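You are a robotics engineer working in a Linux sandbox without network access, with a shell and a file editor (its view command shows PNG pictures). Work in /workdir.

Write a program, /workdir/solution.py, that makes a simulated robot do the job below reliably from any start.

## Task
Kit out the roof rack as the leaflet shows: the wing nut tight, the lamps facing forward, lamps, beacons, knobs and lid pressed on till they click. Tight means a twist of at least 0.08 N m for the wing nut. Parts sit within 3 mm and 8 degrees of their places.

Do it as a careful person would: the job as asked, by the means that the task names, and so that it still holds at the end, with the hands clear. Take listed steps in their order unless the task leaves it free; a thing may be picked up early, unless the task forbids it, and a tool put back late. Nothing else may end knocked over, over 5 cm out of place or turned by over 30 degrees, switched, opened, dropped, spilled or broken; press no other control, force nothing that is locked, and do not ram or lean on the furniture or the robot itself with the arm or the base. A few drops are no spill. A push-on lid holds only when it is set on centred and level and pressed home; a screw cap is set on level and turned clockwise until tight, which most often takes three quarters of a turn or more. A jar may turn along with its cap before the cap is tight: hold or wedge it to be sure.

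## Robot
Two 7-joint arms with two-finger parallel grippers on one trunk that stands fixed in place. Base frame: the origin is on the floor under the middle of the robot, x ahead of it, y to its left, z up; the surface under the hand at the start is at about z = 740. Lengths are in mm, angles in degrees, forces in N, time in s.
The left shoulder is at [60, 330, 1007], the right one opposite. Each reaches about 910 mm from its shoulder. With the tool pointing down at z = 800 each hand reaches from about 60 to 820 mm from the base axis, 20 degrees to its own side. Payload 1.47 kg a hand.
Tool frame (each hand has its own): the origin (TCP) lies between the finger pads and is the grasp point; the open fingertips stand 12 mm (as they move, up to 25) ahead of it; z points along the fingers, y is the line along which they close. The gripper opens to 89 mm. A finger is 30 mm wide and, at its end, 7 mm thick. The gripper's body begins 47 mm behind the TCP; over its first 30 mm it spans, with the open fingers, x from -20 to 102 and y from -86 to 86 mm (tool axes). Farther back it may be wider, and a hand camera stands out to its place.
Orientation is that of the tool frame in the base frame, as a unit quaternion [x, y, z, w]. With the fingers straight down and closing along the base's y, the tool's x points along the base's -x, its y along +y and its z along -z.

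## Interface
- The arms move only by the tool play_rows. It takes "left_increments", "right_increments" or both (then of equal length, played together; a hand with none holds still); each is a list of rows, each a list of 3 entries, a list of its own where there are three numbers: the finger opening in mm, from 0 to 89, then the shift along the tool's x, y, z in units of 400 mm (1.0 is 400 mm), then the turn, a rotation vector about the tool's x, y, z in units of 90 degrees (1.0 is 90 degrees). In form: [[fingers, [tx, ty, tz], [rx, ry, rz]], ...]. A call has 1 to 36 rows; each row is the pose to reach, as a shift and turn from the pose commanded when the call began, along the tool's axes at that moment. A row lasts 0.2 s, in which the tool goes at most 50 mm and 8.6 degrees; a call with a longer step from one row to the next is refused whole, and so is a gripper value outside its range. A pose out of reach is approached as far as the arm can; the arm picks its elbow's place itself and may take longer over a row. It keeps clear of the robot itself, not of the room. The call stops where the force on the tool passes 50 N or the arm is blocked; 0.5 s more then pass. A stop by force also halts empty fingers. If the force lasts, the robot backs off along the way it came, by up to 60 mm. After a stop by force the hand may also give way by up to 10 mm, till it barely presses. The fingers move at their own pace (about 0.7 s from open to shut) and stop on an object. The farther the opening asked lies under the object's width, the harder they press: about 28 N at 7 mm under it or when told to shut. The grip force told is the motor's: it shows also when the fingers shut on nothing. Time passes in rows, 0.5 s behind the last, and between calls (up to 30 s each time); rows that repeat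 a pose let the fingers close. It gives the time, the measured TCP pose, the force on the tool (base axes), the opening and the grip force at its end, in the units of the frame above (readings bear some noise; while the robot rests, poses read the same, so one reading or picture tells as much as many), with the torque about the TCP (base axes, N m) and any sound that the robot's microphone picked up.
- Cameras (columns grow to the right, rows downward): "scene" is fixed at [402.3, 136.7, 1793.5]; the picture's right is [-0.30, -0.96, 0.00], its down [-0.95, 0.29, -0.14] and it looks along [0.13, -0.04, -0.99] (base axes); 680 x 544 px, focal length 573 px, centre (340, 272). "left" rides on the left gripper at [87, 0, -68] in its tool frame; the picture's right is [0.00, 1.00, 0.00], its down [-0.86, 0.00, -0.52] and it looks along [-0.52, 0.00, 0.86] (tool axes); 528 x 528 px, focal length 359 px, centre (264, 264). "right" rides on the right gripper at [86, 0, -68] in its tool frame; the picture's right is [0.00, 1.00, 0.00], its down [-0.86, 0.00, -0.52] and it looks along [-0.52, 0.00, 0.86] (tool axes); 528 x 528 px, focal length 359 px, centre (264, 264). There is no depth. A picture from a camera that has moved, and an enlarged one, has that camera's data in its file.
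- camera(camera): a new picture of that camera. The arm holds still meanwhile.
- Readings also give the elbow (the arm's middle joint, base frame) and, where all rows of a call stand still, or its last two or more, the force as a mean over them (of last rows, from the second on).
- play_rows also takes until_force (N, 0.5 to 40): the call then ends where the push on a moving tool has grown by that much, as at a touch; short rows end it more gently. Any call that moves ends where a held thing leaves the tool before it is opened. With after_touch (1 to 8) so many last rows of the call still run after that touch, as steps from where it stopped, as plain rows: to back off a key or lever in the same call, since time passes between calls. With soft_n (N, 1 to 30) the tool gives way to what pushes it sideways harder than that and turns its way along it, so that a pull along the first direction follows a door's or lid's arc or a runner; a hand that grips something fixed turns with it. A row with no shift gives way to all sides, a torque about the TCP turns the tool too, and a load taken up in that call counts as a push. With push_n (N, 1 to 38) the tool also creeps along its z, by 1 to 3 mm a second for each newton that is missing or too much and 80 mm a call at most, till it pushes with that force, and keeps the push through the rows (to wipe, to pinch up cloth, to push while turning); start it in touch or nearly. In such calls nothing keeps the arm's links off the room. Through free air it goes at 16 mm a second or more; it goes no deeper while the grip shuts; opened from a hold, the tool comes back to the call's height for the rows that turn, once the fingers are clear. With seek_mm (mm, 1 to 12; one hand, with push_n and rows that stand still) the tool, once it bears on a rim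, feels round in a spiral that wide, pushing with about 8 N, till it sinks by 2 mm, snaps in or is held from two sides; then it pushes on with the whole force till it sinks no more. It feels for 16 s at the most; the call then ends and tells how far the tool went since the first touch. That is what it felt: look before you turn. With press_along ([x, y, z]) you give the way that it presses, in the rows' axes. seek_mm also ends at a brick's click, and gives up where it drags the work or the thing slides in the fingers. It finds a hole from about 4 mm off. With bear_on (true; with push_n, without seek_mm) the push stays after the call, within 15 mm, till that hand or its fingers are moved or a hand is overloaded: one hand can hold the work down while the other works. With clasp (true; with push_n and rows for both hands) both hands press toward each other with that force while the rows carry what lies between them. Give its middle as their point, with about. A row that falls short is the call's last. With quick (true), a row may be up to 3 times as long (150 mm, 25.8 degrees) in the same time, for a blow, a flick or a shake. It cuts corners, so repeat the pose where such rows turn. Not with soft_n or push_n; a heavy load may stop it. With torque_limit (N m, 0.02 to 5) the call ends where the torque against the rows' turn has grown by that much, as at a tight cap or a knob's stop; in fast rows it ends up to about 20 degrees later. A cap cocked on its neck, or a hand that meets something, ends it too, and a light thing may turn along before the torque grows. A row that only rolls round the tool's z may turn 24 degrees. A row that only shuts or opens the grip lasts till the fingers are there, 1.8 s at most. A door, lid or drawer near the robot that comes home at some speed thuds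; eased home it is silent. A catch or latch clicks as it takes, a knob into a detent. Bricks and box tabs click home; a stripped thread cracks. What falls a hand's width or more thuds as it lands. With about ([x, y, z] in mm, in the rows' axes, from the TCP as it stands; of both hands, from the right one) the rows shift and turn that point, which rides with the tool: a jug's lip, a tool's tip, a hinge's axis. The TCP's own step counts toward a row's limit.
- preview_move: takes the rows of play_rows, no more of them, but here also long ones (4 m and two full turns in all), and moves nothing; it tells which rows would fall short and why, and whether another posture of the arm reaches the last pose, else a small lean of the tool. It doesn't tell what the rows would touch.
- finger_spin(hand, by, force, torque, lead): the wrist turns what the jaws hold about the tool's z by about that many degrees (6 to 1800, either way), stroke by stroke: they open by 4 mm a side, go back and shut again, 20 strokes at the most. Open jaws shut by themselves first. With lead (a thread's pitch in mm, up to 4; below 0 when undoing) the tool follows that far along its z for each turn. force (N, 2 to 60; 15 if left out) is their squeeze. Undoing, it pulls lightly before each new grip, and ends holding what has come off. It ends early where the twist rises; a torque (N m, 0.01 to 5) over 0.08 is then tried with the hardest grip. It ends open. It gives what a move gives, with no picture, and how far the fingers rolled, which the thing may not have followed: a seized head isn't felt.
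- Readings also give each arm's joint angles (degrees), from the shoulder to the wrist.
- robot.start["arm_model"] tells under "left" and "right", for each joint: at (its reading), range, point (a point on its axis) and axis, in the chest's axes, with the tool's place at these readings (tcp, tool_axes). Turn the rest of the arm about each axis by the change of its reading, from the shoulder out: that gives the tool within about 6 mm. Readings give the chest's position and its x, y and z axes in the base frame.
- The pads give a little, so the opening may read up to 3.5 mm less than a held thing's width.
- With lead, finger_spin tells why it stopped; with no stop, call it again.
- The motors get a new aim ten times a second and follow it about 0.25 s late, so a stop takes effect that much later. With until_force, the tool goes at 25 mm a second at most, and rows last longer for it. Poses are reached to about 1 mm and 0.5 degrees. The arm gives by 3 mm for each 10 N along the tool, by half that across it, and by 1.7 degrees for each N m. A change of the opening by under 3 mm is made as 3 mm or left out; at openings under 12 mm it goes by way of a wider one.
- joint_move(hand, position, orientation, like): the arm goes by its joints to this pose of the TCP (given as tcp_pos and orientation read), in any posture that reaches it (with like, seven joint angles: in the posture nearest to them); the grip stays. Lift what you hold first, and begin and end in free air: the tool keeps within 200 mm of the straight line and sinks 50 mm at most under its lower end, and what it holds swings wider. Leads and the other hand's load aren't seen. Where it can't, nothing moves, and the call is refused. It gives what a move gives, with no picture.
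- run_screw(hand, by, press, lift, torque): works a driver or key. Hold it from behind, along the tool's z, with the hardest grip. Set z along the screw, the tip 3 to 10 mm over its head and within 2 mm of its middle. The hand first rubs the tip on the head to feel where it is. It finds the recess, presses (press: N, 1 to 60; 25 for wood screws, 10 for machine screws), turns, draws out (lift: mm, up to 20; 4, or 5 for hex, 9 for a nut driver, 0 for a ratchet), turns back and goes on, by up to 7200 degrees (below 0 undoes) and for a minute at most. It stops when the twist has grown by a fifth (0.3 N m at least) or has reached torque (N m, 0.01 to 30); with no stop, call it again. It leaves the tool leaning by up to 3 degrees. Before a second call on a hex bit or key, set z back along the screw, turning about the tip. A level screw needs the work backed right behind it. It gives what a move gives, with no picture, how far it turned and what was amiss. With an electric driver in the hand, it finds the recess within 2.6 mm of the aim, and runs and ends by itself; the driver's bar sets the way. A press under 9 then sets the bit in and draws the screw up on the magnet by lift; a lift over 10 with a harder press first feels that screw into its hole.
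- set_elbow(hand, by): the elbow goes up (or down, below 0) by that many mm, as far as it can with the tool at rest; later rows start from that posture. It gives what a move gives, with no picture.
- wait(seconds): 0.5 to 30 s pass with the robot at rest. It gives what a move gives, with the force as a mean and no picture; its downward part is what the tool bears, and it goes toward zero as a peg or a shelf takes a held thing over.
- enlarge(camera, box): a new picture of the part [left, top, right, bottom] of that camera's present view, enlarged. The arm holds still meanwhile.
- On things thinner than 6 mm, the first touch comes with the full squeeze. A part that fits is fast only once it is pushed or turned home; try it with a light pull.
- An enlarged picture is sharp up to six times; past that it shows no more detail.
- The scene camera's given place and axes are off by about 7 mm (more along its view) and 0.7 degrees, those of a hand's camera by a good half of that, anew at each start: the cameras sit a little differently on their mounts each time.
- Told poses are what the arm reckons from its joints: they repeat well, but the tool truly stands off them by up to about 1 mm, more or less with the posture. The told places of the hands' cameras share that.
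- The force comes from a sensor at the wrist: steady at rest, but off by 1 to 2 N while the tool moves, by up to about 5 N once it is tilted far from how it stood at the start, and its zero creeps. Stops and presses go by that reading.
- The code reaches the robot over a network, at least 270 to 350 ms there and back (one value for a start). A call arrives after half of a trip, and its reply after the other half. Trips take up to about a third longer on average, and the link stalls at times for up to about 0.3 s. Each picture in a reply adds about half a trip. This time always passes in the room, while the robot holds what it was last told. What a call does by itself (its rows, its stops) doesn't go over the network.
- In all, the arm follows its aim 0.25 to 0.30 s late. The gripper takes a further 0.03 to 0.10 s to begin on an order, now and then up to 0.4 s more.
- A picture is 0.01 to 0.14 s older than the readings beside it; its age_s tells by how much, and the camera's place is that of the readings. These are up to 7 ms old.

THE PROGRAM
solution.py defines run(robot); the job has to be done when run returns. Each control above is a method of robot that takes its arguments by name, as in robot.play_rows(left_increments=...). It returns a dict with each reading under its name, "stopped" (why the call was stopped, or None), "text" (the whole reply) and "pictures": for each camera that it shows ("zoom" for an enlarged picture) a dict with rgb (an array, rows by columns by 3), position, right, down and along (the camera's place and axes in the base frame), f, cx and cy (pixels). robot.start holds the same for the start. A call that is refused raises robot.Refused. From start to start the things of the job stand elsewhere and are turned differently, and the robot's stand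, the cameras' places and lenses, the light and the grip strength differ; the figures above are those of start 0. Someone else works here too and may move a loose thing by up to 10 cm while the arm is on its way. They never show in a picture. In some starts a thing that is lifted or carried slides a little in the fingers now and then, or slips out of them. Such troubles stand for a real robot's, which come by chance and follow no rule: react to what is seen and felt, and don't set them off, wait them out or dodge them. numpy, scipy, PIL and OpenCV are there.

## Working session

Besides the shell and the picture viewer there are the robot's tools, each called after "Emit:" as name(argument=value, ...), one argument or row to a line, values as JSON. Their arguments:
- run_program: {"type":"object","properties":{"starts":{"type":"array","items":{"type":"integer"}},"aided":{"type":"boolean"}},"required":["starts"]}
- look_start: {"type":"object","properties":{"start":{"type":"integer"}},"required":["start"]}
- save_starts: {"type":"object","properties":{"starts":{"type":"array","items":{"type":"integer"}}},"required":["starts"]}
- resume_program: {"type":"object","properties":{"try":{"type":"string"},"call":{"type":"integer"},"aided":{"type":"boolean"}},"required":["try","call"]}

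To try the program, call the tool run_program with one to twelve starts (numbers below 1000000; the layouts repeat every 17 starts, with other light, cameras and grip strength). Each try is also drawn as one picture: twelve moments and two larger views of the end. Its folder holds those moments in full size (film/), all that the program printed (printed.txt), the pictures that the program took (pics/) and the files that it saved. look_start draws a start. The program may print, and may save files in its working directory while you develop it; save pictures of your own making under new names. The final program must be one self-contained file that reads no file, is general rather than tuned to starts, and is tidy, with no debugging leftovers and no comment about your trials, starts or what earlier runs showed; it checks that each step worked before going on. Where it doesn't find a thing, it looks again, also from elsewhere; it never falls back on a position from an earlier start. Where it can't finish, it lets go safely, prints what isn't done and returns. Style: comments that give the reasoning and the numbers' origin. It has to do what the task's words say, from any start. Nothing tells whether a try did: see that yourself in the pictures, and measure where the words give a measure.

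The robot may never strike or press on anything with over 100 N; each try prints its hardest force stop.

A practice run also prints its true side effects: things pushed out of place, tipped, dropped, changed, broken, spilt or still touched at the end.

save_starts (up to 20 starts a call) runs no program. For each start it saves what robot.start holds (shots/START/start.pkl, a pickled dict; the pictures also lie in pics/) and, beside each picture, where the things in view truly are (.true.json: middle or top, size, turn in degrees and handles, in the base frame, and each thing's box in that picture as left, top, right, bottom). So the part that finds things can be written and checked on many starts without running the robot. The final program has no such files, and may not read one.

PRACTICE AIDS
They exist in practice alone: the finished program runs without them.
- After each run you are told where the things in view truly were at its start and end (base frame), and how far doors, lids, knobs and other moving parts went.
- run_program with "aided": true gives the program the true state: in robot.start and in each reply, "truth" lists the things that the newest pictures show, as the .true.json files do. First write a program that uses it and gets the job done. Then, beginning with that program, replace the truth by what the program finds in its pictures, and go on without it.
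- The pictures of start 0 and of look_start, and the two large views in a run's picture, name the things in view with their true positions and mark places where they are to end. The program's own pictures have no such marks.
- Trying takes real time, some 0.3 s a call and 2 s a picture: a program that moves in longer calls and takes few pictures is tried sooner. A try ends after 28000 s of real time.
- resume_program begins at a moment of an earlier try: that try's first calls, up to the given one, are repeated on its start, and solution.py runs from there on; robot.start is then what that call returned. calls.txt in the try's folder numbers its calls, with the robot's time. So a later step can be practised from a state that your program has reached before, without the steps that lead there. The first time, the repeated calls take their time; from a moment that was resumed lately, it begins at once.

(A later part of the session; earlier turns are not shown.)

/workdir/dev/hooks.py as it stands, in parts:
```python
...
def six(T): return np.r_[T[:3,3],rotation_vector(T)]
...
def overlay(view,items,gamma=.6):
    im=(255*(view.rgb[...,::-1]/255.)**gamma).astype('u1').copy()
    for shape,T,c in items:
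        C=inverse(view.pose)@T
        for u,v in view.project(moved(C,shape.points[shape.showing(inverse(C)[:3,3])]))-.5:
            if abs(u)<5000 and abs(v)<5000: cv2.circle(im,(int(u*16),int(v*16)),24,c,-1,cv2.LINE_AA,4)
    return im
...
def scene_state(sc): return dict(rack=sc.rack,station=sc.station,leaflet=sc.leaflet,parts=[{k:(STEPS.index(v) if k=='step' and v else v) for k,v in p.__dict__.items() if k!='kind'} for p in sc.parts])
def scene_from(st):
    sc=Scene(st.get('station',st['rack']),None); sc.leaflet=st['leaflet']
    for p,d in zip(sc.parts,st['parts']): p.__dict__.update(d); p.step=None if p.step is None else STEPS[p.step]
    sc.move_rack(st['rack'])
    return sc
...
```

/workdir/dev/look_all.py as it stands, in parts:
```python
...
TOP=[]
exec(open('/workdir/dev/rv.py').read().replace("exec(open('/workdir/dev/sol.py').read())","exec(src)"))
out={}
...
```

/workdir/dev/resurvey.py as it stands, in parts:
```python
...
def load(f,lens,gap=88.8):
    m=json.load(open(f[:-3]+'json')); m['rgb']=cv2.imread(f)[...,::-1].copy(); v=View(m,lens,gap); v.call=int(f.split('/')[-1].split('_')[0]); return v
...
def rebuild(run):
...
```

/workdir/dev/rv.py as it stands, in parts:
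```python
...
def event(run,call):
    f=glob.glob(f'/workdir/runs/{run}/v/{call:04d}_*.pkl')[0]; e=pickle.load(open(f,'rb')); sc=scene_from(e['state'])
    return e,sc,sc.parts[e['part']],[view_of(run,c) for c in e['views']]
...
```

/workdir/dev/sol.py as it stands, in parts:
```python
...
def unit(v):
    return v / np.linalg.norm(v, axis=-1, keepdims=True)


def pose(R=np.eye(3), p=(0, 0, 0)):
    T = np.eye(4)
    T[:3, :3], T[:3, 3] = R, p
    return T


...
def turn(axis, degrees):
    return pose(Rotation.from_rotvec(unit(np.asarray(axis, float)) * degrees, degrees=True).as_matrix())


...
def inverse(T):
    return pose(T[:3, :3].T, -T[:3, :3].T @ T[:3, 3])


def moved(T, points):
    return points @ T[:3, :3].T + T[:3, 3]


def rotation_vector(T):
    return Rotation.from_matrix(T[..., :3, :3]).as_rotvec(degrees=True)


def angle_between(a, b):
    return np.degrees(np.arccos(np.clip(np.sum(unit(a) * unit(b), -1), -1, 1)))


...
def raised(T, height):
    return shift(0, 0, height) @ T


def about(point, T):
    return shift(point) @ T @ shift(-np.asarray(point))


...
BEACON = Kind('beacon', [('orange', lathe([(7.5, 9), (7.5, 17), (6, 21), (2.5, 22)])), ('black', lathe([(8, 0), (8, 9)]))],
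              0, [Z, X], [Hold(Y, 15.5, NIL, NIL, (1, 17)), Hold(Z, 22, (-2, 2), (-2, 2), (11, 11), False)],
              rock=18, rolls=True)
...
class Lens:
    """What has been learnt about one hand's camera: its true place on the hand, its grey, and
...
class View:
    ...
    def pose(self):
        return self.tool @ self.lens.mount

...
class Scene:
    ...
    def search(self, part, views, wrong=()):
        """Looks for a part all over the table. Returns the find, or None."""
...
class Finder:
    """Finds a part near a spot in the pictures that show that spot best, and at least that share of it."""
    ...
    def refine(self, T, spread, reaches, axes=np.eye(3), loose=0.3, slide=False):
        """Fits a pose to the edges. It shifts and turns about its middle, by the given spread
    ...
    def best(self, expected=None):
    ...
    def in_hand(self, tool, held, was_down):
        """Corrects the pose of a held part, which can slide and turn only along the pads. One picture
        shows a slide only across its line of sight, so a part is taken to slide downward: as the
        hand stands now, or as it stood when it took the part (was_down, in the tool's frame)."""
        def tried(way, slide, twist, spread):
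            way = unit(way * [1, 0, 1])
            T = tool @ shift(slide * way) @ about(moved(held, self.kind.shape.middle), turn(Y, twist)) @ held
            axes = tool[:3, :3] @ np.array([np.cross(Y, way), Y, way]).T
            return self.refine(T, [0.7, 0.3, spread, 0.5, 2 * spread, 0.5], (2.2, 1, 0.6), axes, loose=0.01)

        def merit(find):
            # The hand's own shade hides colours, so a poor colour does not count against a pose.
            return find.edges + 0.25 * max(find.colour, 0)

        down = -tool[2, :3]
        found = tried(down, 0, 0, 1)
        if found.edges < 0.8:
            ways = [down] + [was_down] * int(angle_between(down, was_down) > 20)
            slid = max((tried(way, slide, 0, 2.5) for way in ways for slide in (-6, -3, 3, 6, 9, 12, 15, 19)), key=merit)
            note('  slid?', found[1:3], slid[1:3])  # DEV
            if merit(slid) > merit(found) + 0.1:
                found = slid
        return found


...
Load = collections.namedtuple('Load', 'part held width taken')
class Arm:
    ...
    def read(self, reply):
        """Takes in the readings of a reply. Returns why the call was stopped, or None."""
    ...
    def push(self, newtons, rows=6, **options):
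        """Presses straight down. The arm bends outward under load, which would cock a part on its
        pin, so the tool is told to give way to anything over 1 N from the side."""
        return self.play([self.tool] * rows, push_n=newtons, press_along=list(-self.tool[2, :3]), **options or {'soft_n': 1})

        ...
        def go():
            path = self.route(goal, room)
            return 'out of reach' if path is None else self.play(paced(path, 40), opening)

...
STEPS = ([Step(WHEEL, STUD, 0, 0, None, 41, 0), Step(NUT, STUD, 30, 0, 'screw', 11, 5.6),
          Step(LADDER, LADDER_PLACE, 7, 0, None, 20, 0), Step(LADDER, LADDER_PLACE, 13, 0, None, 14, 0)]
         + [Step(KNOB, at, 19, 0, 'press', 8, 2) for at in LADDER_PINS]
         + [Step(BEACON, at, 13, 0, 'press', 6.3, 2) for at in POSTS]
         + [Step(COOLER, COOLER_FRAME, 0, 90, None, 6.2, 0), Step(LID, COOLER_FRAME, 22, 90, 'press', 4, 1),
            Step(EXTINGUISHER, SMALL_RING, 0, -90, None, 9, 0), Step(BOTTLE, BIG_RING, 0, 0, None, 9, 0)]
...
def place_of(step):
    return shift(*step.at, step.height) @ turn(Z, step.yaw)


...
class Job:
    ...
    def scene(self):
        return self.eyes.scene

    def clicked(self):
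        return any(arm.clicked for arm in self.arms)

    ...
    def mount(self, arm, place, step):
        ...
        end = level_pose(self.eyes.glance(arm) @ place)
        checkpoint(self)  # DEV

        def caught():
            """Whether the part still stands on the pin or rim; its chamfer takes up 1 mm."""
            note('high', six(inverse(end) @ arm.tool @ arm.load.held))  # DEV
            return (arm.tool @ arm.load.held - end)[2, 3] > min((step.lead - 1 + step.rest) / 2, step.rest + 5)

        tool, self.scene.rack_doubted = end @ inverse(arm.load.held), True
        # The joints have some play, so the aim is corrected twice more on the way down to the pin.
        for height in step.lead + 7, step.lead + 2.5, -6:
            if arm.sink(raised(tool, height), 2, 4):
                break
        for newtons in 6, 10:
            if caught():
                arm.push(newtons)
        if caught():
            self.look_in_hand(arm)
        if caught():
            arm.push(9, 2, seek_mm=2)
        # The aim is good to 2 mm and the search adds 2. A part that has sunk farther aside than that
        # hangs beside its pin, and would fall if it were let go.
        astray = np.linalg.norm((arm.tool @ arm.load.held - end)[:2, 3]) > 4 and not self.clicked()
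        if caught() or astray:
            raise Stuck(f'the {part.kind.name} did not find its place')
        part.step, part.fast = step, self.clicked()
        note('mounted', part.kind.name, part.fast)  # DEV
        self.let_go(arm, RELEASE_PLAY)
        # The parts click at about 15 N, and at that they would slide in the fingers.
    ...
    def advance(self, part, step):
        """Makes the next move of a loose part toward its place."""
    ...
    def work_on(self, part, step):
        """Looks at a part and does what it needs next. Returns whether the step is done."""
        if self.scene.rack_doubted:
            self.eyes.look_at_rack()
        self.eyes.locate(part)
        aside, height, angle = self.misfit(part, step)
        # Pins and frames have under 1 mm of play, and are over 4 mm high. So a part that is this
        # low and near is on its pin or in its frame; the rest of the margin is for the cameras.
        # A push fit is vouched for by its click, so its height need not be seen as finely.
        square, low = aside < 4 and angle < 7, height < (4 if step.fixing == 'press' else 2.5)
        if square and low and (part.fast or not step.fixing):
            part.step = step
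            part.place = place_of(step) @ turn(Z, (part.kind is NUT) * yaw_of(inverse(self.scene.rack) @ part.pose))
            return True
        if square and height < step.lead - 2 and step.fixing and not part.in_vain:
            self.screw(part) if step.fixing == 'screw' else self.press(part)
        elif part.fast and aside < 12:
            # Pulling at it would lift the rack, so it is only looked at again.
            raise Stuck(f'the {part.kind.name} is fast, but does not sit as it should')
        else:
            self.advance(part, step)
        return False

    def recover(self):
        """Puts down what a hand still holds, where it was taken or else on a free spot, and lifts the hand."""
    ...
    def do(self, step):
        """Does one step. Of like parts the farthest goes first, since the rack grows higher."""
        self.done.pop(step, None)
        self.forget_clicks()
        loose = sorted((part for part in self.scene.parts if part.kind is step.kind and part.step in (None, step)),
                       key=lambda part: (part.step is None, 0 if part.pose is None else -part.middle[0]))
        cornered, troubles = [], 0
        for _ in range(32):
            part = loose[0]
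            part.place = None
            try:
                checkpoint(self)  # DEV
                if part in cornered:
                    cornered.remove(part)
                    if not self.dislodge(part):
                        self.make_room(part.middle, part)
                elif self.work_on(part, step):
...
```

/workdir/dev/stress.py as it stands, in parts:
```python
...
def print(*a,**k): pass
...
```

View /workdir/view/a.png

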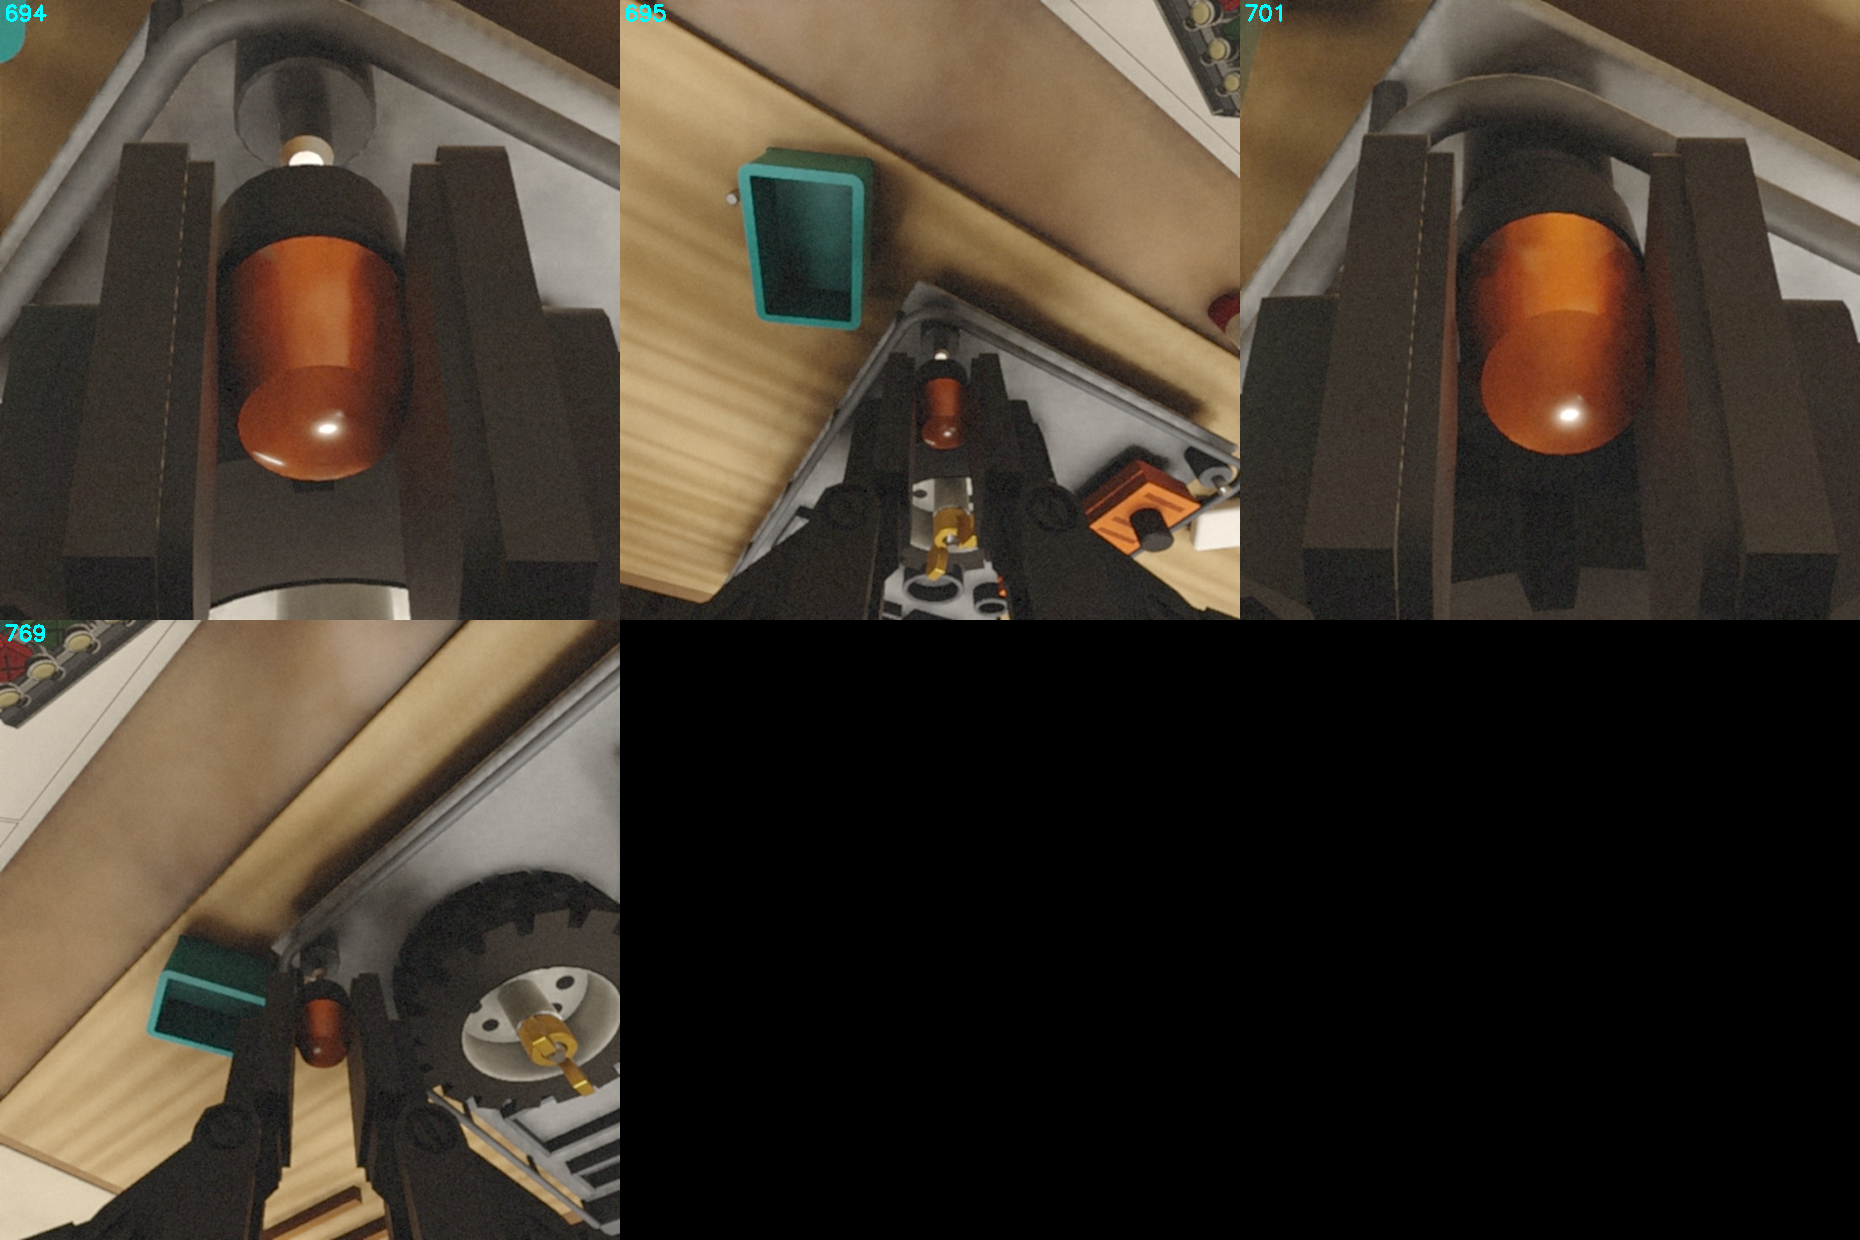

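```bash
cd /workdir; python - <<'E'
import re,glob,numpy as np
# every beacon mount in the logged runs: arm, first 'high' (first contact), last 'high', outcome
for f in sorted(glob.glob('/workdir/runs/0[2-4]*/log.txt')):
    L=open(f).read().split('\n')
    for i,l in enumerate(L):
        if ' mounted beacon' in l:
            j=i
            while ' move beacon' not in L[j] and j>0: j-=1
            seg=L[j:i+1]
            hs=[re.search(r' high \[([^\]]*)\]',x).group(1).split() for x in seg if ' high [' in x]
            held=[x for x in seg if ' held beacon' in x]
            gl=[x for x in seg if ' glance ' in x or ' wide ' in x]
            pr=[re.search(r'pressed (\w+)',x).group(1) for x in L[i:i+40] if ' pressed ' in x]
            if not hs or not held: continue
            tr=re.search(r"\('beacon', (\[[^\]]*\])",held[0])
            print(f.split('/')[3][:12],L[j].split('beacon')[1].split()[0][0] if ' move beacon' in L[j] else '?','z',[h[2] for h in hs],'xy',hs[-1][:2],l.split()[-1],pr,'held-err',tr and tr.group(1),'|',re.sub(r'.*(glance \d+|wide) ','',gl[-1]) if gl else '')
E
```

```text
022_start11 l z ['1.42', '1.42', '1.42', '1.42', '1.42', '1.12'] xy ['-0.14', '-0.95'] False ['True'] held-err [0.3, 0.3, -0.6] | [-0.26  1.54 -0.06  0.01 -0.09 -0.26] 0.6 330.94
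022_start3 l z ['7.92', '7.92', '7.82', '7.59', '-1.27', '-1.96'] xy ['2.64', '1.58'] False ['True'] held-err [0.8, 0.8, -0.5] | [ 1.03  0.32 -0.97 -0.01  0.06 -0.08] 0.59 248.57
022_start4 l z ['1.79', '1.79', '1.79', '1.79', '1.79', '1.58'] xy ['-0.29', '0.14'] False [] held-err [1.2, -0.7, 0.9] | [ 0.35 -0.05  0.14 -0.   -0.01 -0.12] 0.63 198.18
023_start120 l z ['3.49', '3.49', '3.49', '3.49', '3.49'] xy ['-0.19', '0.29'] False ['True'] held-err [-0.9, 0.0, -0.6] | [-2.11 -0.55 -0.44 -0.08 -0.01  0.05] 0.7 341.46
023_start120 r z ['4.58', '0.81', '0.81', '0.81', '0.81'] xy ['-0.35', '-0.67'] False ['True'] held-err [-1.0, 0.0, 0.4] | [-0.54 -0.11 -0.07  0.09 -0.14 -0.15] 0.71 373.87
023_start121 l z ['6.23', '2.43', '2.43', '2.43', '2.43'] xy ['0.85', '-0.73'] False ['True'] held-err [-1.5, -1.4, -1.2] | [-1.15 -0.41 -0.84 -0.02  0.05 -0.2 ] 0.73 239.08
023_start121 r z ['6.86', '2.47', '2.47', '2.47', '2.47'] xy ['-0.83', '0.13'] False ['True'] held-err [-1.0, -0.9, -1.4] | [-1.43  0.25 -0.64  0.02 -0.05 -0.07] 0.77 161.8
023_start124 l z ['1.07', '1.07', '1.07', '1.07', '1.07'] xy ['-0.05', '0.43'] False ['True'] held-err [-0.4, 0.6, -0.5] | [ 0.39  1.32 -0.05 -0.07 -0.04  0.37] 0.66 323.11
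023_start124 l z ['5.', '0.11', '0.11', '0.11', '0.11'] xy ['0.23', '-0.19'] True [] held-err [-0.1, 0.2, -0.9] | [ 0.34 -0.14  0.14 -0.   -0.01  0.59] 0.62 62.28
023_start125 r z ['4.48', '0.58', '0.58', '0.58', '0.58'] xy ['0.98', '-0.26'] False ['True'] held-err [-0.6, -0.1, -1.0] | [0.39 0.25 0.32 0.06 0.05 0.1 ] 0.62 361.53
023_start125 r z ['5.55', '1.13', '1.13', '1.13', '1.13'] xy ['0.97', '-0.13'] False ['True'] held-err [-0.6, 0.1, -0.5] | [-0.71 -0.09 -0.15 -0.02  0.01  0.14] 0.8 195.74
028_start119 l z ['1.7', '1.7', '1.7', '1.7', '1.7'] xy ['0.58', '-0.2'] False ['True'] held-err [0.8, -0.3, -0.7] | [ 0.7   0.21 -0.17  0.02  0.01  0.18] 0.6 155.62
028_start119 l z ['3.9', '0.98', '0.98', '0.98', '0.98'] xy ['-0.54', '0.17'] False ['True'] held-err [-0.2, -0.2, -0.9] | [-0.52  1.26  0.16 -0.   -0.01 -0.03] 0.58 141.09
028_start122 l z ['5.05', '1.25', '1.25', '1.25', '1.25'] xy ['1.05', '0.29'] False ['True'] held-err [-0.9, 0.4, -0.7] | [ 0.3  -0.02 -0.04 -0.   -0.02 -0.21] 0.75 301.8
028_start122 r z ['5.84', '0.63', '0.63', '0.63', '0.63'] xy ['-0.91', '-0.03'] True [] held-err [-0.1, -0.6, 0.1] | [-0.81 -0.12 -0.87  0.04 -0.18 -0.13] 0.73 337.44
028_start123 l z ['5.15', '1.05', '1.05', '1.05', '1.05'] xy ['1.14', '-0.24'] False ['True'] held-err [0.3, 0.4, 0.1] | [ 0.19 -0.35  0.73 -0.01 -0.02 -0.02] 0.83 191.06
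028_start123 r z ['7.41', '7.49', '7.47', '7.55', '0.92'] xy ['0.3', '3.'] True [] held-err [0.3, 0.6, -0.5] | [ 0.17 -0.02 -0.03  0.    0.    0.09] 0.67 161.86
028_start123 r z ['0.68', '0.68', '0.68', '0.68', '0.68'] xy ['-0.73', '0.35'] False ['False'] held-err [0.8, 1.0, 0.6] | [-2.17 -2.78  0.3   0.01 -0.02  0.7 ] 0.65 115.24
028_start123 r z ['0.66', '0.66', '0.66', '0.66', '0.66'] xy ['-0.54', '-0.07'] False ['False', 'True'] held-err [0.3, 1.0, -0.3] | [-2.57 -4.34  0.25  0.01 -0.02  1.11] 0.73 145.15
028_start126 r z ['1.89', '1.89', '1.89', '1.89', '1.89'] xy ['0.26', '0.05'] False ['True'] held-err [0.2, -0.7, -0.2] | [-0.03 -0.25  0.1  -0.02 -0.   -0.02] 0.69 167.88
028_start126 r z ['1.29', '1.29', '1.29', '1.29', '1.29'] xy ['-0.31', '-0.42'] False ['True'] held-err [-0.3, -0.4, -0.6] | [-0.36  0.35 -0.47  0.07 -0.24  0.22] 0.69 464.15
031_start123 l z ['5.36', '1.06', '1.06', '1.06', '1.06'] xy ['0.48', '0.07'] False ['True'] held-err [0.5, 0.5, -0.5] | [ 0.34  0.34  0.58 -0.01 -0.01 -0.07] 0.84 196.31
035_start127 l z ['0.71', '0.71', '0.71', '0.71', '0.71'] xy ['0.11', '0.29'] False ['True'] held-err [-0.4, 0.4, -1.5] | [ 0.85  0.54  0.29  0.   -0.03 -0.21] 0.76 221.36
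035_start127 r z ['1.53', '1.53', '1.53', '1.53', '1.53'] xy ['0.29', '0.24'] False ['True'] held-err [-0.5, 0.8, -0.7] | [-0.63  0.54 -0.17  0.03 -0.    0.35] 0.72 127.09
035_start128 l z ['6.23', '1.93', '1.93', '1.93', '1.93'] xy ['-0.69', '0.46'] False ['True'] held-err [-0.4, 0.0, -0.7] | [-1.21 -0.75 -0.52 -0.1  -0.13  0.16] 0.61 388.86
035_start128 r z ['5.47', '5.57', '5.44', '5.24', '-0.04'] xy ['0.08', '1.6'] True [] held-err [0.1, 0.1, -1.3] | [ 1.1   0.4  -0.16  0.04  0.   -0.08] 0.62 196.13
035_start129 l z ['5.45', '1.65', '1.65', '1.65', '1.65'] xy ['0.09', '1.27'] False ['True'] held-err [0.3, 0.9, -0.6] | [-0.79  0.86 -0.52 -0.01  0.06 -0.09] 0.75 204.0
035_start129 r z ['3.36', '3.36', '3.36', '3.36', '3.36'] xy ['-1.02', '-0.07'] False ['True'] held-err [-0.1, -0.5, -1.0] | [-1.01 -0.48 -0.39  0.01  0.04  0.14] 0.79 219.52
035_start140 l z ['5.67', '0.27', '0.27', '0.27', '0.27'] xy ['-0.34', '0.2'] True [] held-err [-0.1, -0.7, -1.4] | [-0.26 -0.26 -0.63  0.01  0.    0.07] 0.73 201.62
035_start140 r z ['1.18', '1.18', '1.18', '1.18', '1.18'] xy ['0.07', '-0.23'] False ['True'] held-err [0.3, 0.1, -1.9] | [ 0.4  -0.03  0.27 -0.01 -0.02 -0.14] 0.65 164.37
036_start130 l z ['1.7', '1.7', '1.7', '1.7', '1.7'] xy ['-0.86', '0.03'] False ['True'] held-err [1.0, -0.6, -1.2] | [ 0.04 -0.11 -0.46 -0.    0.07 -0.02] 0.59 259.61
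036_start131 l z ['5.63', '0.93', '0.93', '0.93', '0.93'] xy ['0.93', '0.34'] False ['True'] held-err [-0.1, 0.7, -0.2] | [ 0.61 -0.51  0.34  0.01  0.01 -0.1 ] 0.7 258.48
036_start131 r z ['6.41', '5.91', '-0.2', '-0.2', '-0.2'] xy ['-2.01', '-0.02'] True [] held-err [-0.2, 0.0, -0.2] | [ 1.29 -0.19  0.29  0.01  0.01  0.02] 0.62 184.33
036_start132 l z ['6.43', '5.44', '-0.05', '-0.05', '-0.05'] xy ['-1.88', '-0.21'] True [] held-err [0.2, 0.3, -0.3] | [ 1.23 -0.07  0.01 -0.    0.03  0.03] 0.74 194.14
036_start132 r z ['1.75', '1.75', '1.75', '1.75', '1.75'] xy ['0.1', '0.24'] False ['True'] held-err [0.3, 0.5, -0.6] | [-0.05 -0.01 -0.08 -0.01 -0.05 -0.03] 0.63 233.3
036_start133 l z ['1.51', '1.51', '1.51', '1.51', '1.51'] xy ['-0.3', '-0.2'] False ['True'] held-err [-0.8, -1.1, 0.2] | [-0.06 -0.04 -0.08 -0.01 -0.02  0.05] 0.6 376.76
036_start133 r z ['1.74', '1.74', '1.74', '1.74', '1.74'] xy ['0.32', '0.34'] False ['True'] held-err [-0.3, -1.1, -0.3] | [-1.07  0.32 -0.92  0.03 -0.2  -0.23] 0.7 441.3
037_start134 l z ['5.9', '5.9', '5.9', '5.96', '0.22'] xy ['-2.89', '0.73'] False ['True'] held-err None | [1.32 0.88 1.23 0.08 0.1  0.02] 0.49 463.74
037_start134 r z ['5.01', '1.7', '1.7', '1.7', '1.7'] xy ['-0.52', '-0.72'] False ['True'] held-err None | [ 1.15  0.08 -0.31  0.04  0.02  0.  ] 0.68 206.1
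037_start135 l z ['4.79', '0.59', '0.59', '0.59', '0.59'] xy ['-1.2', '-0.35'] False ['True'] held-err None | [ 0.07  0.01  0.69 -0.   -0.01  0.02] 0.61 263.29
037_start135 l z ['5.32', '1.13', '1.13', '1.13', '1.13'] xy ['-0.74', '0.13'] False ['True'] held-err None | [-0.64  0.18 -0.19  0.03 -0.07  0.  ] 0.73 219.83
037_start147 l z ['1.55', '1.55', '1.55', '1.55', '1.55'] xy ['-0.09', '-0.49'] False ['True'] held-err None | [-0.34  0.04 -0.21 -0.   -0.02 -0.02] 0.69 287.99
037_start147 l z ['1.34', '1.34', '1.34', '1.34', '1.34'] xy ['-0.57', '0.13'] False ['True'] held-err None | [-0.76  0.34  0.28  0.05 -0.02  0.16] 0.76 323.55
037_start149 l z ['4.99', '1.21', '1.21', '1.21', '1.21'] xy ['0.14', '0.01'] False ['True'] held-err None | [-0.08  0.21 -0.17 -0.02  0.03 -0.04] 0.68 191.1
037_start149 r z ['1.87', '1.87', '1.87', '1.87', '1.87'] xy ['0.87', '0.51'] False ['True'] held-err None | [-1.19  0.51 -0.59  0.02 -0.11 -0.04] 0.67 442.86
045_start161 l z ['7.33', '7.33', '7.23', '7.23', '1.59'] xy ['-4.6', '0.51'] False ['False'] held-err [0.1, -0.9, 0.5] | [ 4.54  1.73  3.59 -0.16 -0.06 -0.04] 0.5 362.68
045_start161 l z ['6.33', '2.83', '2.83', '2.83', '2.83'] xy ['0.07', '-0.25'] False ['True'] held-err [0.7, -0.7, 0.3] | [ 0.67 -1.05 -1.25  0.1   0.03 -0.26] 0.62 186.48
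045_start161 r z ['3.78', '0.78', '0.78', '0.78', '0.78'] xy ['0.75', '0.23'] False ['True'] held-err [0.0, 0.7, 0.0] | [-1.12 -0.05  0.17  0.01 -0.01 -0.05] 0.66 185.87
```

```bash
cd /workdir; export OMP_NUM_THREADS=1 OPENBLAS_NUM_THREADS=1; cat dev/resurvey.py; cat dev/rv.py; sed -n 1,75p src/e_finder.py; grep -n -A30 "^class View" src/c_vision.py
```

```text
# rebuilds the survey of a run from its saved pictures
import sys,glob,json,pickle,os
exec(open('/workdir/dev/sol.py').read()); exec(open('/workdir/dev/hooks.py').read())
note=lambda *a:None
def load(f,lens,gap=88.8):
    m=json.load(open(f[:-3]+'json')); m['rgb']=cv2.imread(f)[...,::-1].copy(); v=View(m,lens,gap); v.call=int(f.split('/')[-1].split('_')[0]); return v
def files(run): return sorted((f for f in glob.glob(f'/workdir/runs/{run}/pics/*.png') if not f.split('/')[-1].startswith('000')),key=lambda f:int(f.split('/')[-1].split('_')[0]))
def rebuild(run):
    fs=files(run); lens=dict(left=Lens(),right=Lens())
    rack0=find_rack([load(fs[0],lens['left']),load(fs[1],lens['right'])],740)
    views,racks=[],[]
    for side,ff in (('left',fs[2:10]),('right',fs[10:18])):
        assert all(side in f for f in ff)
        L=lens[side]; own=[load(f,L) for f in ff[:4]]; sides=[load(f,L) for f in ff[4:7]]
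        L.mount=find_fingers(own[-2:])
        rack=fit_rack(sides,[v.behind_jaws for v in sides],rack0,[9,9,6,.2,.2,2],(12,3,1.5),True)[0]
        L.mount,rack,_=calibrate(own[-2:],sides+own[-2:],rack,6)
        L.mount,rack,share=calibrate(own[-2:]+[load(ff[7],L,20)],sides+own[-2:],rack,2)
        L.grey=deck_colour(sides+own[-2:],rack); views+=own+sides; racks.append(rack)
    rack=level_pose(np.mean(racks,0))
    for L,own in zip(lens.values(),racks): L.offset=(rack-own)[:3,3]
    return Scene(rack,find_leaflet(views,rack)),views,lens
if __name__=='__main__':
    sc,views,lens=rebuild(sys.argv[1]); print(six(sc.rack),[l.grey for l in lens.values()])
    for p in sc.parts:
        LOG.clear(); f=sc.search(p,views)
        print(p.kind.name,f and (p.middle.round(),round(f.colour,2),round(f.edges,2)),[(moved(g.pose,p.kind.shape.middle).round().tolist(),round(g.colour,2),round(g.edges,2)) for _,g in LOG] if len(LOG)!=1 else '')
import sys,glob,pickle
exec(open('/workdir/dev/sol.py').read()); exec(open('/workdir/dev/hooks.py').read())
def note(*a): print(*a)
def view_of(run,call,cp=None):
    d=pickle.load(open(f'/workdir/runs/{run}/v/{call:04d}.pkl','rb')); lens=Lens(); lens.mount,lens.grey,lens.offset=d['mount'],d['grey'],d.get('offset',np.zeros(3))
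    if cp: a=cp['arms'][d['side']=='right']; lens.mount,lens.grey=a['mount'],a['grey']; lens.offset=a.get('offset',np.zeros(3))
    v=View(dict(d['meta'],rgb=cv2.imdecode(d['png'],1)),lens,d['gap']); v.call=call; v.side=d['side']; v.truth=d['truth']; v.d=d; return v
def calls(run): return sorted(int(f[-8:-4]) for f in glob.glob(f'/workdir/runs/{run}/v/????.pkl'))
def load_cp(run,name):
    st=pickle.load(open(f'/workdir/runs/{run}/cp_{name}.pkl','rb')); st['start']=st.get('start') or pickle.load(open(f'/workdir/runs/{run}/cp_start.pkl','rb')); return st
def trace(*a): pass
def event(run,call):
    f=glob.glob(f'/workdir/runs/{run}/v/{call:04d}_*.pkl')[0]; e=pickle.load(open(f,'rb')); sc=scene_from(e['state'])
    return e,sc,sc.parts[e['part']],[view_of(run,c) for c in e['views']]
def sheet(ims,cols,out='/workdir/view/a.png'):
    ims=list(ims)
    while len(ims)%cols: ims.append(np.zeros_like(ims[0]))
    cv2.imwrite(out,np.vstack([np.hstack(ims[i:i+cols]) for i in range(0,len(ims),cols)]))
PAL=dict(red=(0,0,255),orange=(0,128,255),yellow=(0,255,255),green=(0,255,0),teal=(200,200,0),blue=(255,0,0),black=(255,0,255),white=(255,255,255))
def classmap(sc,v):
    S=sc.colours(v); im=(v.rgb.mean(2,keepdims=True)*.5+np.zeros(3))
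    for n,c in PAL.items():
        a=np.nan_to_num(S[n]).clip(0)[...,None]; im=im*(1-a)+a*np.array(c)
    im[np.isnan(S['black'])]*=[1,.6,.3]
    return im.astype('u1')

def refit(run,call):
    """repeats a logged fit with the present code; returns tag, found, overlay pictures"""
    e,sc,part,V=event(run,call); tag=e['tag']
    if tag=='look':
        spot=part.middle; f=Finder(sc,part,V,spot,least=0).best(part.pose); before=part.pose
    elif tag=='hover':
        before=e['before']; f=Finder(sc,part,V,moved(before,part.kind.shape.middle),least=0).confirm(before)
    else:
        before=e['before']; v=V[0]; l=v.d['load']; v.load=Load(part,*l[1:])
        f=Finder(sc,part,V,moved(before,part.kind.shape.middle),least=0).in_hand(v.tool,inverse(v.tool)@before,-v.load.taken[2,:3])
    sh=part.kind.shape; tr=''
    if f is not None and V[-1].truth:
        t=min(V[-1].truth,key=lambda t:np.linalg.norm(moved(f.pose,sh.middle)-t.get('centre',[0,0,0]))); tr=(t['name'][-8:],(moved(f.pose,sh.middle)-t['centre']).round(1).tolist(),t.get('tilt'),t.get('yaw'))
    old=e['found']
    txt=f'{run} {call} {tag} {part.kind.name} '+('none' if f is None else f'tilt {angle_between(f.pose[:3,2],Z):.1f} yaw {yaw_of(f.pose):.0f} c{f.colour:.2f} e{f.edges:.2f} cr{credit(f):.2f} {tr} '+('was none' if old is None else f'moved {moved(f.pose,sh.middle)-moved(old[0],sh.middle)}'))
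    ims=[cv2.resize(overlay(v,[(sh,before,(0,0,255))]+([(sh,f.pose,(0,255,0))] if f is not None else [])),(352,352),interpolation=cv2.INTER_AREA) for v in V]
    for im,v in zip(ims,V): cv2.putText(im,f'{v.call} {tag}',(4,16),0,.55,(255,255,0),2)
    return txt,f,ims
def events(run): return sorted(int(f.split('/')[-1][:4]) for f in glob.glob(f'/workdir/runs/{run}/v/????_*.pkl'))


# ---------------------------------------------------------------------------------------------
# Finding how a part lies: first by its coloured outline, then by its edges.
# ---------------------------------------------------------------------------------------------

# A find has a pose, its colour match and share of edges found, both up to 1, and its evidence.
Find = collections.namedtuple('Find', 'pose colour edges evidence')
POSSIBLE, LIKELY, SURE = 0.15, 0.35, 0.6


def credit(found):
    """How far a find in enlarged pictures can be trusted. Shade may hide a part's colour, but
    wood grain and shadows do not give more than half of its edges."""
    if found is None or found.edges < 0.38:
        return 0
    return max(found.colour, 0) + 1.8 * max(found.edges - 0.55, 0)


class Window:
    """The colour scores round one spot of a picture, scaled so that the part is 36 pixels long."""
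    PART, PLAY = 24, 14

    def __init__(self, view, scores, kind, spot):
        self.view, self.kind, self.to_camera = view, kind, inverse(view.pose)
        spot = moved(self.to_camera, spot)
        # Off the picture's middle, a thing is drawn out by the slant of its ray.
        self.zoom = 18 / (kind.shape.radius * view.f / spot[2] * np.linalg.norm(spot) / spot[2])
        self.origin, self.names = view.project(spot), sorted(scores)
        self.reach = self.PART + self.PLAY + int(200 / kind.shape.radius)
        offsets = (np.arange(2 * self.reach) + 0.5 - self.reach) / self.zoom
        at = (np.stack(np.meshgrid(offsets, offsets), -1) + self.origin - 0.5).astype('f4')
        stack = np.dstack([scores[name] for name in self.names])
        known = cv2.remap(np.isfinite(stack).astype('f4'), at, None, cv2.INTER_LINEAR)
        stack = cv2.GaussianBlur(np.nan_to_num(stack), (0, 0), max(0.4 / self.zoom, 0.3))
        # Closing the maps covers glints, slots and treads.
        stack = cv2.morphologyEx(cv2.remap(stack, at, None, cv2.INTER_LINEAR), cv2.MORPH_CLOSE, disc(2))
        self.scores, self.known = (m.reshape(at.shape[:2] + (-1,)) for m in (stack, known))
        self.shown = self.known[self.reach - 14:self.reach + 14, self.reach - 14:self.reach + 14].max(2).mean()

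    def pixels(self, points):
        return (self.view.project(moved(self.to_camera, points)) - self.origin) * self.zoom

    def draw(self, T):
        """The part's colours as they would show, round its middle."""
        shape, eye = self.kind.shape, moved(inverse(T), self.view.pose[:3, 3])
        uv = self.pixels(moved(T, shape.corners)) - self.pixels(moved(T, shape.middle)) + self.PART
        canvas = np.zeros((2 * self.PART, 2 * self.PART), 'u1')
        for k in np.argsort(-np.linalg.norm(shape.centres - eye, axis=1)):
            paint(canvas, [uv[shape.starts[k]:shape.starts[k + 1]]], self.names.index(self.kind.colours[k]) + 1)
        return (canvas[..., None] == np.arange(1, len(self.names) + 1)).astype('f4')

    def corner(self, middles):
        """Where the drawing's corner falls when the part's middle is at these points."""
        return np.clip(np.round(self.pixels(middles)).astype(int) + self.reach - self.PART,
                       0, 2 * (self.reach - self.PART))

    def laid_over(self, T):
        """The drawing, the scores under it, and where these are known."""
        x, y = self.corner(moved(T, self.kind.shape.middle))
        return self.draw(T), *(m[y:y + 2 * self.PART, x:x + 2 * self.PART] for m in (self.scores, self.known))

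    def paleness(self, T):
        """The sum of the scores of the part's pale pieces."""
        drawing, scores, _ = self.laid_over(T)
        return np.sum((drawing * scores)[..., self.names.index('pale')])

    def match(self, T):
        """The sums of the scores within the part's outline and in a band round it, and the area seen."""
        drawing, scores, known = self.laid_over(T)
        band = cv2.dilate(drawing.sum(2), disc(5)) - cv2.dilate(drawing.sum(2), disc(1))
        spill = np.sum(band * scores[..., self.names.index(self.kind.colours[0])].clip(0))
        # Along an outline the colours are mixed, so only the core of each patch counts.
        core = cv2.erode(drawing, disc(1.2)).reshape(drawing.shape) * [name != 'pale' for name in self.names]
        return np.array([np.sum(core * scores), spill, np.sum(core * known), np.sum(core)])
15:class View:
16-    """One picture of a hand camera."""
17-
18-    def __init__(self, picture, lens, gap, load=None):
19-        axes = Rotation.from_matrix(np.array([picture[k] for k in ('right', 'down', 'along')]).T)
20-        self.told = pose(axes.as_matrix(), picture['position']) @ inverse(MOUNT)
21-        self.rgb, self.lens, self.gap, self.load = picture['rgb'], lens, gap, load
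22-        self.f, self.centre = picture['f'], np.array([picture['cx'], picture['cy']])
23-        self.size = np.array(self.rgb.shape[1::-1])
24-        self.smooth = cv2.GaussianBlur(self.rgb.astype('f4'), (0, 0), 0.6)
25-        self.jaws = hull_planes(jaw_pieces(gap))
26-        self.scores = None
27-
28-    @property
29-    def tool(self):
30-        return shift(self.lens.offset) @ self.told
31-
32-    @property
33-    def pose(self):
34-        return self.tool @ self.lens.mount
35-
36-    def project(self, points):
37-        """Pixels of points that are given in the camera's frame."""
38-        return self.centre + self.f * points[..., :2] / np.maximum(points[..., 2:], 1)
39-
40-    def pixels(self, points):
41-        return self.project(moved(inverse(self.pose), points))
42-
43-    def behind_jaws(self, points):
44-        """Which points, given in the camera's frame, the fingers hide."""
45-        return hidden(self.jaws, moved(self.lens.mount, points), self.lens.mount[:3, 3], 1.0)
```

```bash
cd /workdir; export OMP_NUM_THREADS=1 OPENBLAS_NUM_THREADS=1; cat > dev/twist.py <<'E'
import sys
sys.argv=['x']; __name__='m'
exec(open('/workdir/dev/resurvey.py').read())
run='046_start170'
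if os.path.exists('/tmp/tw.pkl'):
    st,ls=pickle.load(open('/tmp/tw.pkl','rb')); sc=scene_from(st); lens={}
    for k,d in ls.items(): lens[k]=Lens(); lens[k].__dict__.update(d)
else:
    sc,views,lens=rebuild(run); pickle.dump((scene_state(sc),{k:l.__dict__ for k,l in lens.items()}),open('/tmp/tw.pkl','wb'))
note=print
part=[p for p in sc.parts if p.kind is BEACON][0]; sh=part.kind.shape
v0,v1=[load(f'/workdir/runs/{run}/pics/{n}_zoom.png',lens['left'],16) for n in (694,701)]
end=sc.rack@place_of(STEPS[6]); T=raised(end,18.3); held=inverse(v0.tool)@T; held[1,3]=0; print('held',six(held))
ims=[]
for v in v0,v1:
    v.load=Load(part,held,15.5,v.tool)
    F=Finder(sc,part,[v],moved(v.tool@held,sh.middle),least=0)
    f=F.in_hand(v.tool,held,-v.tool[2,:3]); print(v.call,'found',six(inverse(end)@f.pose)[:3],'tilt',angle_between(f.pose[:3,2],Z),f[1:3])
    ims.append(overlay(v,[(sh,v.tool@held,(0,0,255)),(sh,f.pose,(0,255,0))]))
    tool=v.tool; way=unit(-tool[2,:3]*[1,0,1]); axes=tool[:3,:3]@np.array([np.cross(Y,way),Y,way]).T; best=[]
    for tw in (-30,-20,-10,0,10,20,30):
        g=F.refine(tool@about(moved(held,sh.middle),turn(Y,tw))@held,[0.7,0.3,2.5,0.5,5,0.5],(2.2,1,.6),axes,loose=.01); best.append(g)
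        print('   twist',tw,six(inverse(end)@g.pose)[:3],'tilt %.1f'%angle_between(g.pose[:3,2],Z),np.round(g[1:3],2))
    g=max(best,key=lambda g:g.edges+.25*g.colour); ims.append(overlay(v,[(sh,g.pose,(0,255,0))]))
    held=inverse(v.tool)@f.pose
cv2.imwrite('/workdir/view/a.png',np.hstack([cv2.resize(i,(480,480)) for i in ims]))
E
time python dev/twist.py
```

```text
held [  -0.5     0.     30.06 -173.85  -46.56    0.07]
  slid? (np.float64(0.5214495997888352), np.float64(0.7398874998467077)) (np.float64(0.5215495639942869), np.float64(0.734625744830428))
694 found [ 0.61 -0.47 17.73] tilt 0.32304562889910504 (np.float64(0.5214495997888352), np.float64(0.7398874998467077))
   twist -30 [-4.4  -2.86 20.3 ] tilt 28.5 [0.31 0.45]
   twist -20 [-2.73 -2.37 19.73] tilt 20.2 [0.39 0.52]
   twist -10 [ 0.53 -0.58 17.71] tilt 0.4 [0.52 0.74]
   twist 0 [ 0.53 -0.52 17.59] tilt 0.4 [0.52 0.74]
   twist 10 [ 0.58 -0.44 17.45] tilt 1.3 [0.53 0.72]
   twist 20 [ 2.59  1.34 17.65] tilt 19.8 [0.33 0.43]
   twist 30 [ 5.94  2.75 19.92] tilt 36.6 [0.26 0.42]
  slid? (np.float64(0.5032230641021314), np.float64(0.49722945852168526)) (np.float64(0.5926712050279561), np.float64(0.5653567356313587))
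701 found [ 2.74 -0.27  3.91] tilt 1.331402199734415 (np.float64(0.5032230641021314), np.float64(0.49722945852168526))
   twist -30 [-1.89 -3.42  8.13] tilt 30.5 [0.63 0.61]
   twist -20 [ 0.83 -1.83  5.15] tilt 14.4 [0.63 0.66]
   twist -10 [ 0.88 -1.78  4.84] tilt 13.3 [0.63 0.65]
   twist 0 [ 2.32 -0.66  3.54] tilt 2.4 [0.51 0.5 ]
   twist 10 [6.44 1.54 5.62] tilt 20.3 [0.37 0.41]
   twist 20 [7.01 1.94 4.58] tilt 26.0 [0.38 0.4 ]
   twist 30 [8.44 2.73 5.72] tilt 36.5 [0.41 0.45]
real	0m3.375s
user	0m3.148s
sys	0m0.132s
```

View /workdir/view/a.png

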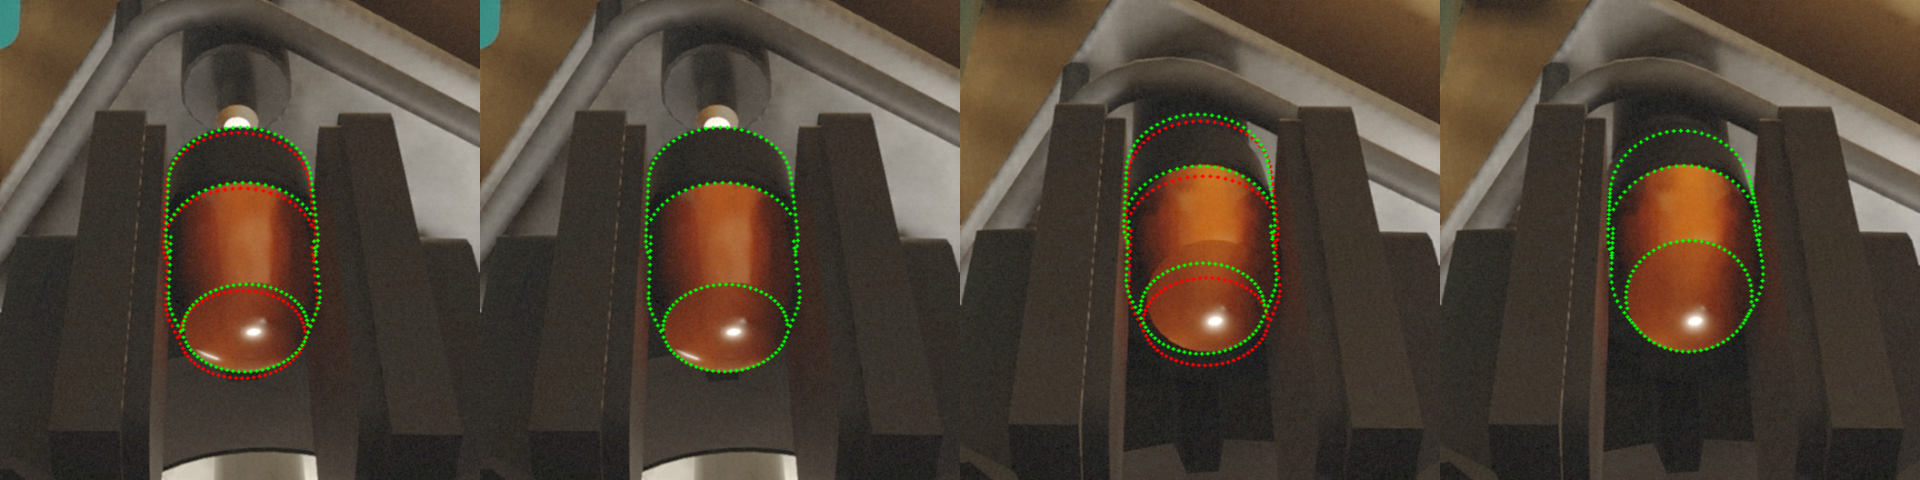

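```bash
cd /workdir; export OMP_NUM_THREADS=1 OPENBLAS_NUM_THREADS=1; python - <<'E'
def sub(p,a,b):
    s=open(p).read(); assert s.count(a)==1,a; open(p,'w').write(s.replace(a,b))
sub('src/e_finder.py',"""            slid = max((tried(way, slide, 0, 2.5) for way in ways for slide in (-6, -3, 3, 6, 9, 12, 15, 19)), key=merit)
""","""            guesses = [(way, slide, 0) for way in ways for slide in (-6, -3, 3, 6, 9, 12, 15, 19)]
            # A push off its middle twists a part between the pads; a fit pulls in from about 10 degrees.
            guesses += [(down, 0, twist) for twist in (-15, 15)]
            slid = max((tried(*guess, 2.5) for guess in guesses), key=merit)
""")
sub('src/i_job.py',"""        tool, self.scene.rack_doubted = end @ inverse(arm.load.held), True
""","""        def astray():
            \"\"\"Whether the part hangs beside its pin or is cocked, so that it would fall if let go. The aim
            is good to 2 mm and a search adds 2; the task allows 8 degrees.\"\"\"
            off = inverse(end) @ arm.tool @ arm.load.held
            return not self.clicked() and (np.hypot(*off[:2, 3]) > 4 or angle_between(off[:3, 2], Z) > 8)

        tool, self.scene.rack_doubted = end @ inverse(arm.load.held), True
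""")
sub('src/i_job.py',"""        if caught():
            arm.push(9, 2, seek_mm=2)
        # The aim is good to 2 mm and the search adds 2. A part that has sunk farther aside than that
        # hangs beside its pin, and would fall if it were let go.
        astray = np.linalg.norm((arm.tool @ arm.load.held - end)[:2, 3]) > 4 and not self.clicked()
        if caught() or astray:
""","""        if caught() and not astray():
            arm.push(9, 2, seek_mm=2)
        if caught() or astray():
""")
sub('src/i_job.py',"""        else:
            self.advance(part, step)
        return False
""","""        else:
            # Whatever place it was put in before, it is a loose part now.
            part.step = None
            self.advance(part, step)
        return False
""")
sub('src/i_job.py',"""        for _ in range(32):
            part = loose[0]""","""        for _ in range(32) if loose else ():
            part = loose[0]""")
E
./build.sh; diff dev/final_042.py dev/final.py; python dev/twist.py | grep -v twist
cat > /tmp/reg.py <<'E'
import sys
k=int(sys.argv[1])
exec(open('/workdir/dev/rv.py').read())
note=lambda *a:None
src=open('/workdir/dev/sol.py').read()
fs=sorted(glob.glob('/workdir/runs/03[5-7]*/v/*_held.pkl')+glob.glob('/workdir/runs/04*/v/*_held.pkl'))[k::2]
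n=0
for f in fs:
    run=f.split('/')[3]; call=int(f.split('/')[-1][:4])
    try:
        e,sc,part,V=event(run,call); before=e['before']; v=V[0]; v.load=Load(part,*v.d['load'][1:])
        g=Finder(sc,part,V,moved(before,part.kind.shape.middle),least=0).in_hand(v.tool,inverse(v.tool)@before,-v.load.taken[2,:3])
    except Exception as x: print('ERR',run,call,repr(x)); continue
    n+=1; old=e['found'][0]; d=np.linalg.norm(rotation_vector(inverse(old)@g.pose)); m=np.linalg.norm(moved(old,part.kind.shape.middle)-moved(g.pose,part.kind.shape.middle))
    if d>2 or m>.8: print(run,call,part.kind.name,'turn %.1f move %.1f'%(d,m),np.round(e['found'][1:3],2),np.round(g[1:3],2),'vs before %.1f'%np.linalg.norm(rotation_vector(inverse(before)@g.pose)),flush=True)
print(n,'checked')
E
(timeout 240 python /tmp/reg.py 0 > /tmp/r0 2>&1 & timeout 240 python /tmp/reg.py 1 > /tmp/r1 2>&1; wait); cat /tmp/r0 /tmp/r1
```

```text
1088c1088,1091
<             slid = max((tried(way, slide, 0, 2.5) for way in ways for slide in (-6, -3, 3, 6, 9, 12, 15, 19)), key=merit)
---
>             guesses = [(way, slide, 0) for way in ways for slide in (-6, -3, 3, 6, 9, 12, 15, 19)]
>             # A push off its middle twists a part between the pads; a fit pulls in from about 10 degrees.
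>             guesses += [(down, 0, twist) for twist in (-15, 15)]
>             slid = max((tried(*guess, 2.5) for guess in guesses), key=merit)
2024a2028,2033
>         def astray():
>             """Whether the part hangs beside its pin or is cocked, so that it would fall if let go. The aim
>             is good to 2 mm and a search adds 2; the task allows 8 degrees."""
>             off = inverse(end) @ arm.tool @ arm.load.held
>             return not self.clicked() and (np.hypot(*off[:2, 3]) > 4 or angle_between(off[:3, 2], Z) > 8)
> 
2035c2044
<         if caught():
---
>         if caught() and not astray():
2037c2046
<         if caught():
---
>         if caught() or astray():
2204,2205c2213,2215
<         square = aside < 4 and angle < 7
<         if square and height < 2.5 and (part.fast or not step.fixing):
---
>         # A push fit is vouched for by its click, so its height need not be seen as finely.
>         square, low = aside < 4 and angle < 7, height < (4 if step.fixing == 'press' else 2.5)
>         if square and low and (part.fast or not step.fixing):
2214a2225,2226
>             # Whatever place it was put in before, it is a loose part now.
>             part.step = None
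2243c2255
<         for _ in range(32):
---
>         for _ in range(32) if loose else ():
held [  -0.5     0.     30.06 -173.85  -46.56    0.07]
  slid? (np.float64(0.5214495997888352), np.float64(0.7398874998467077)) (np.float64(0.5215495639942869), np.float64(0.734625744830428))
694 found [ 0.61 -0.47 17.73] tilt 0.32304562889910504 (np.float64(0.5214495997888352), np.float64(0.7398874998467077))
  slid? (np.float64(0.5032230641021314), np.float64(0.49722945852168526)) (np.float64(0.6305567457709672), np.float64(0.6546911350381908))
701 found [ 0.93 -1.77  5.04] tilt 13.78886863814215 (np.float64(0.6305567457709672), np.float64(0.6546911350381908))
219 checked
218 checked
```

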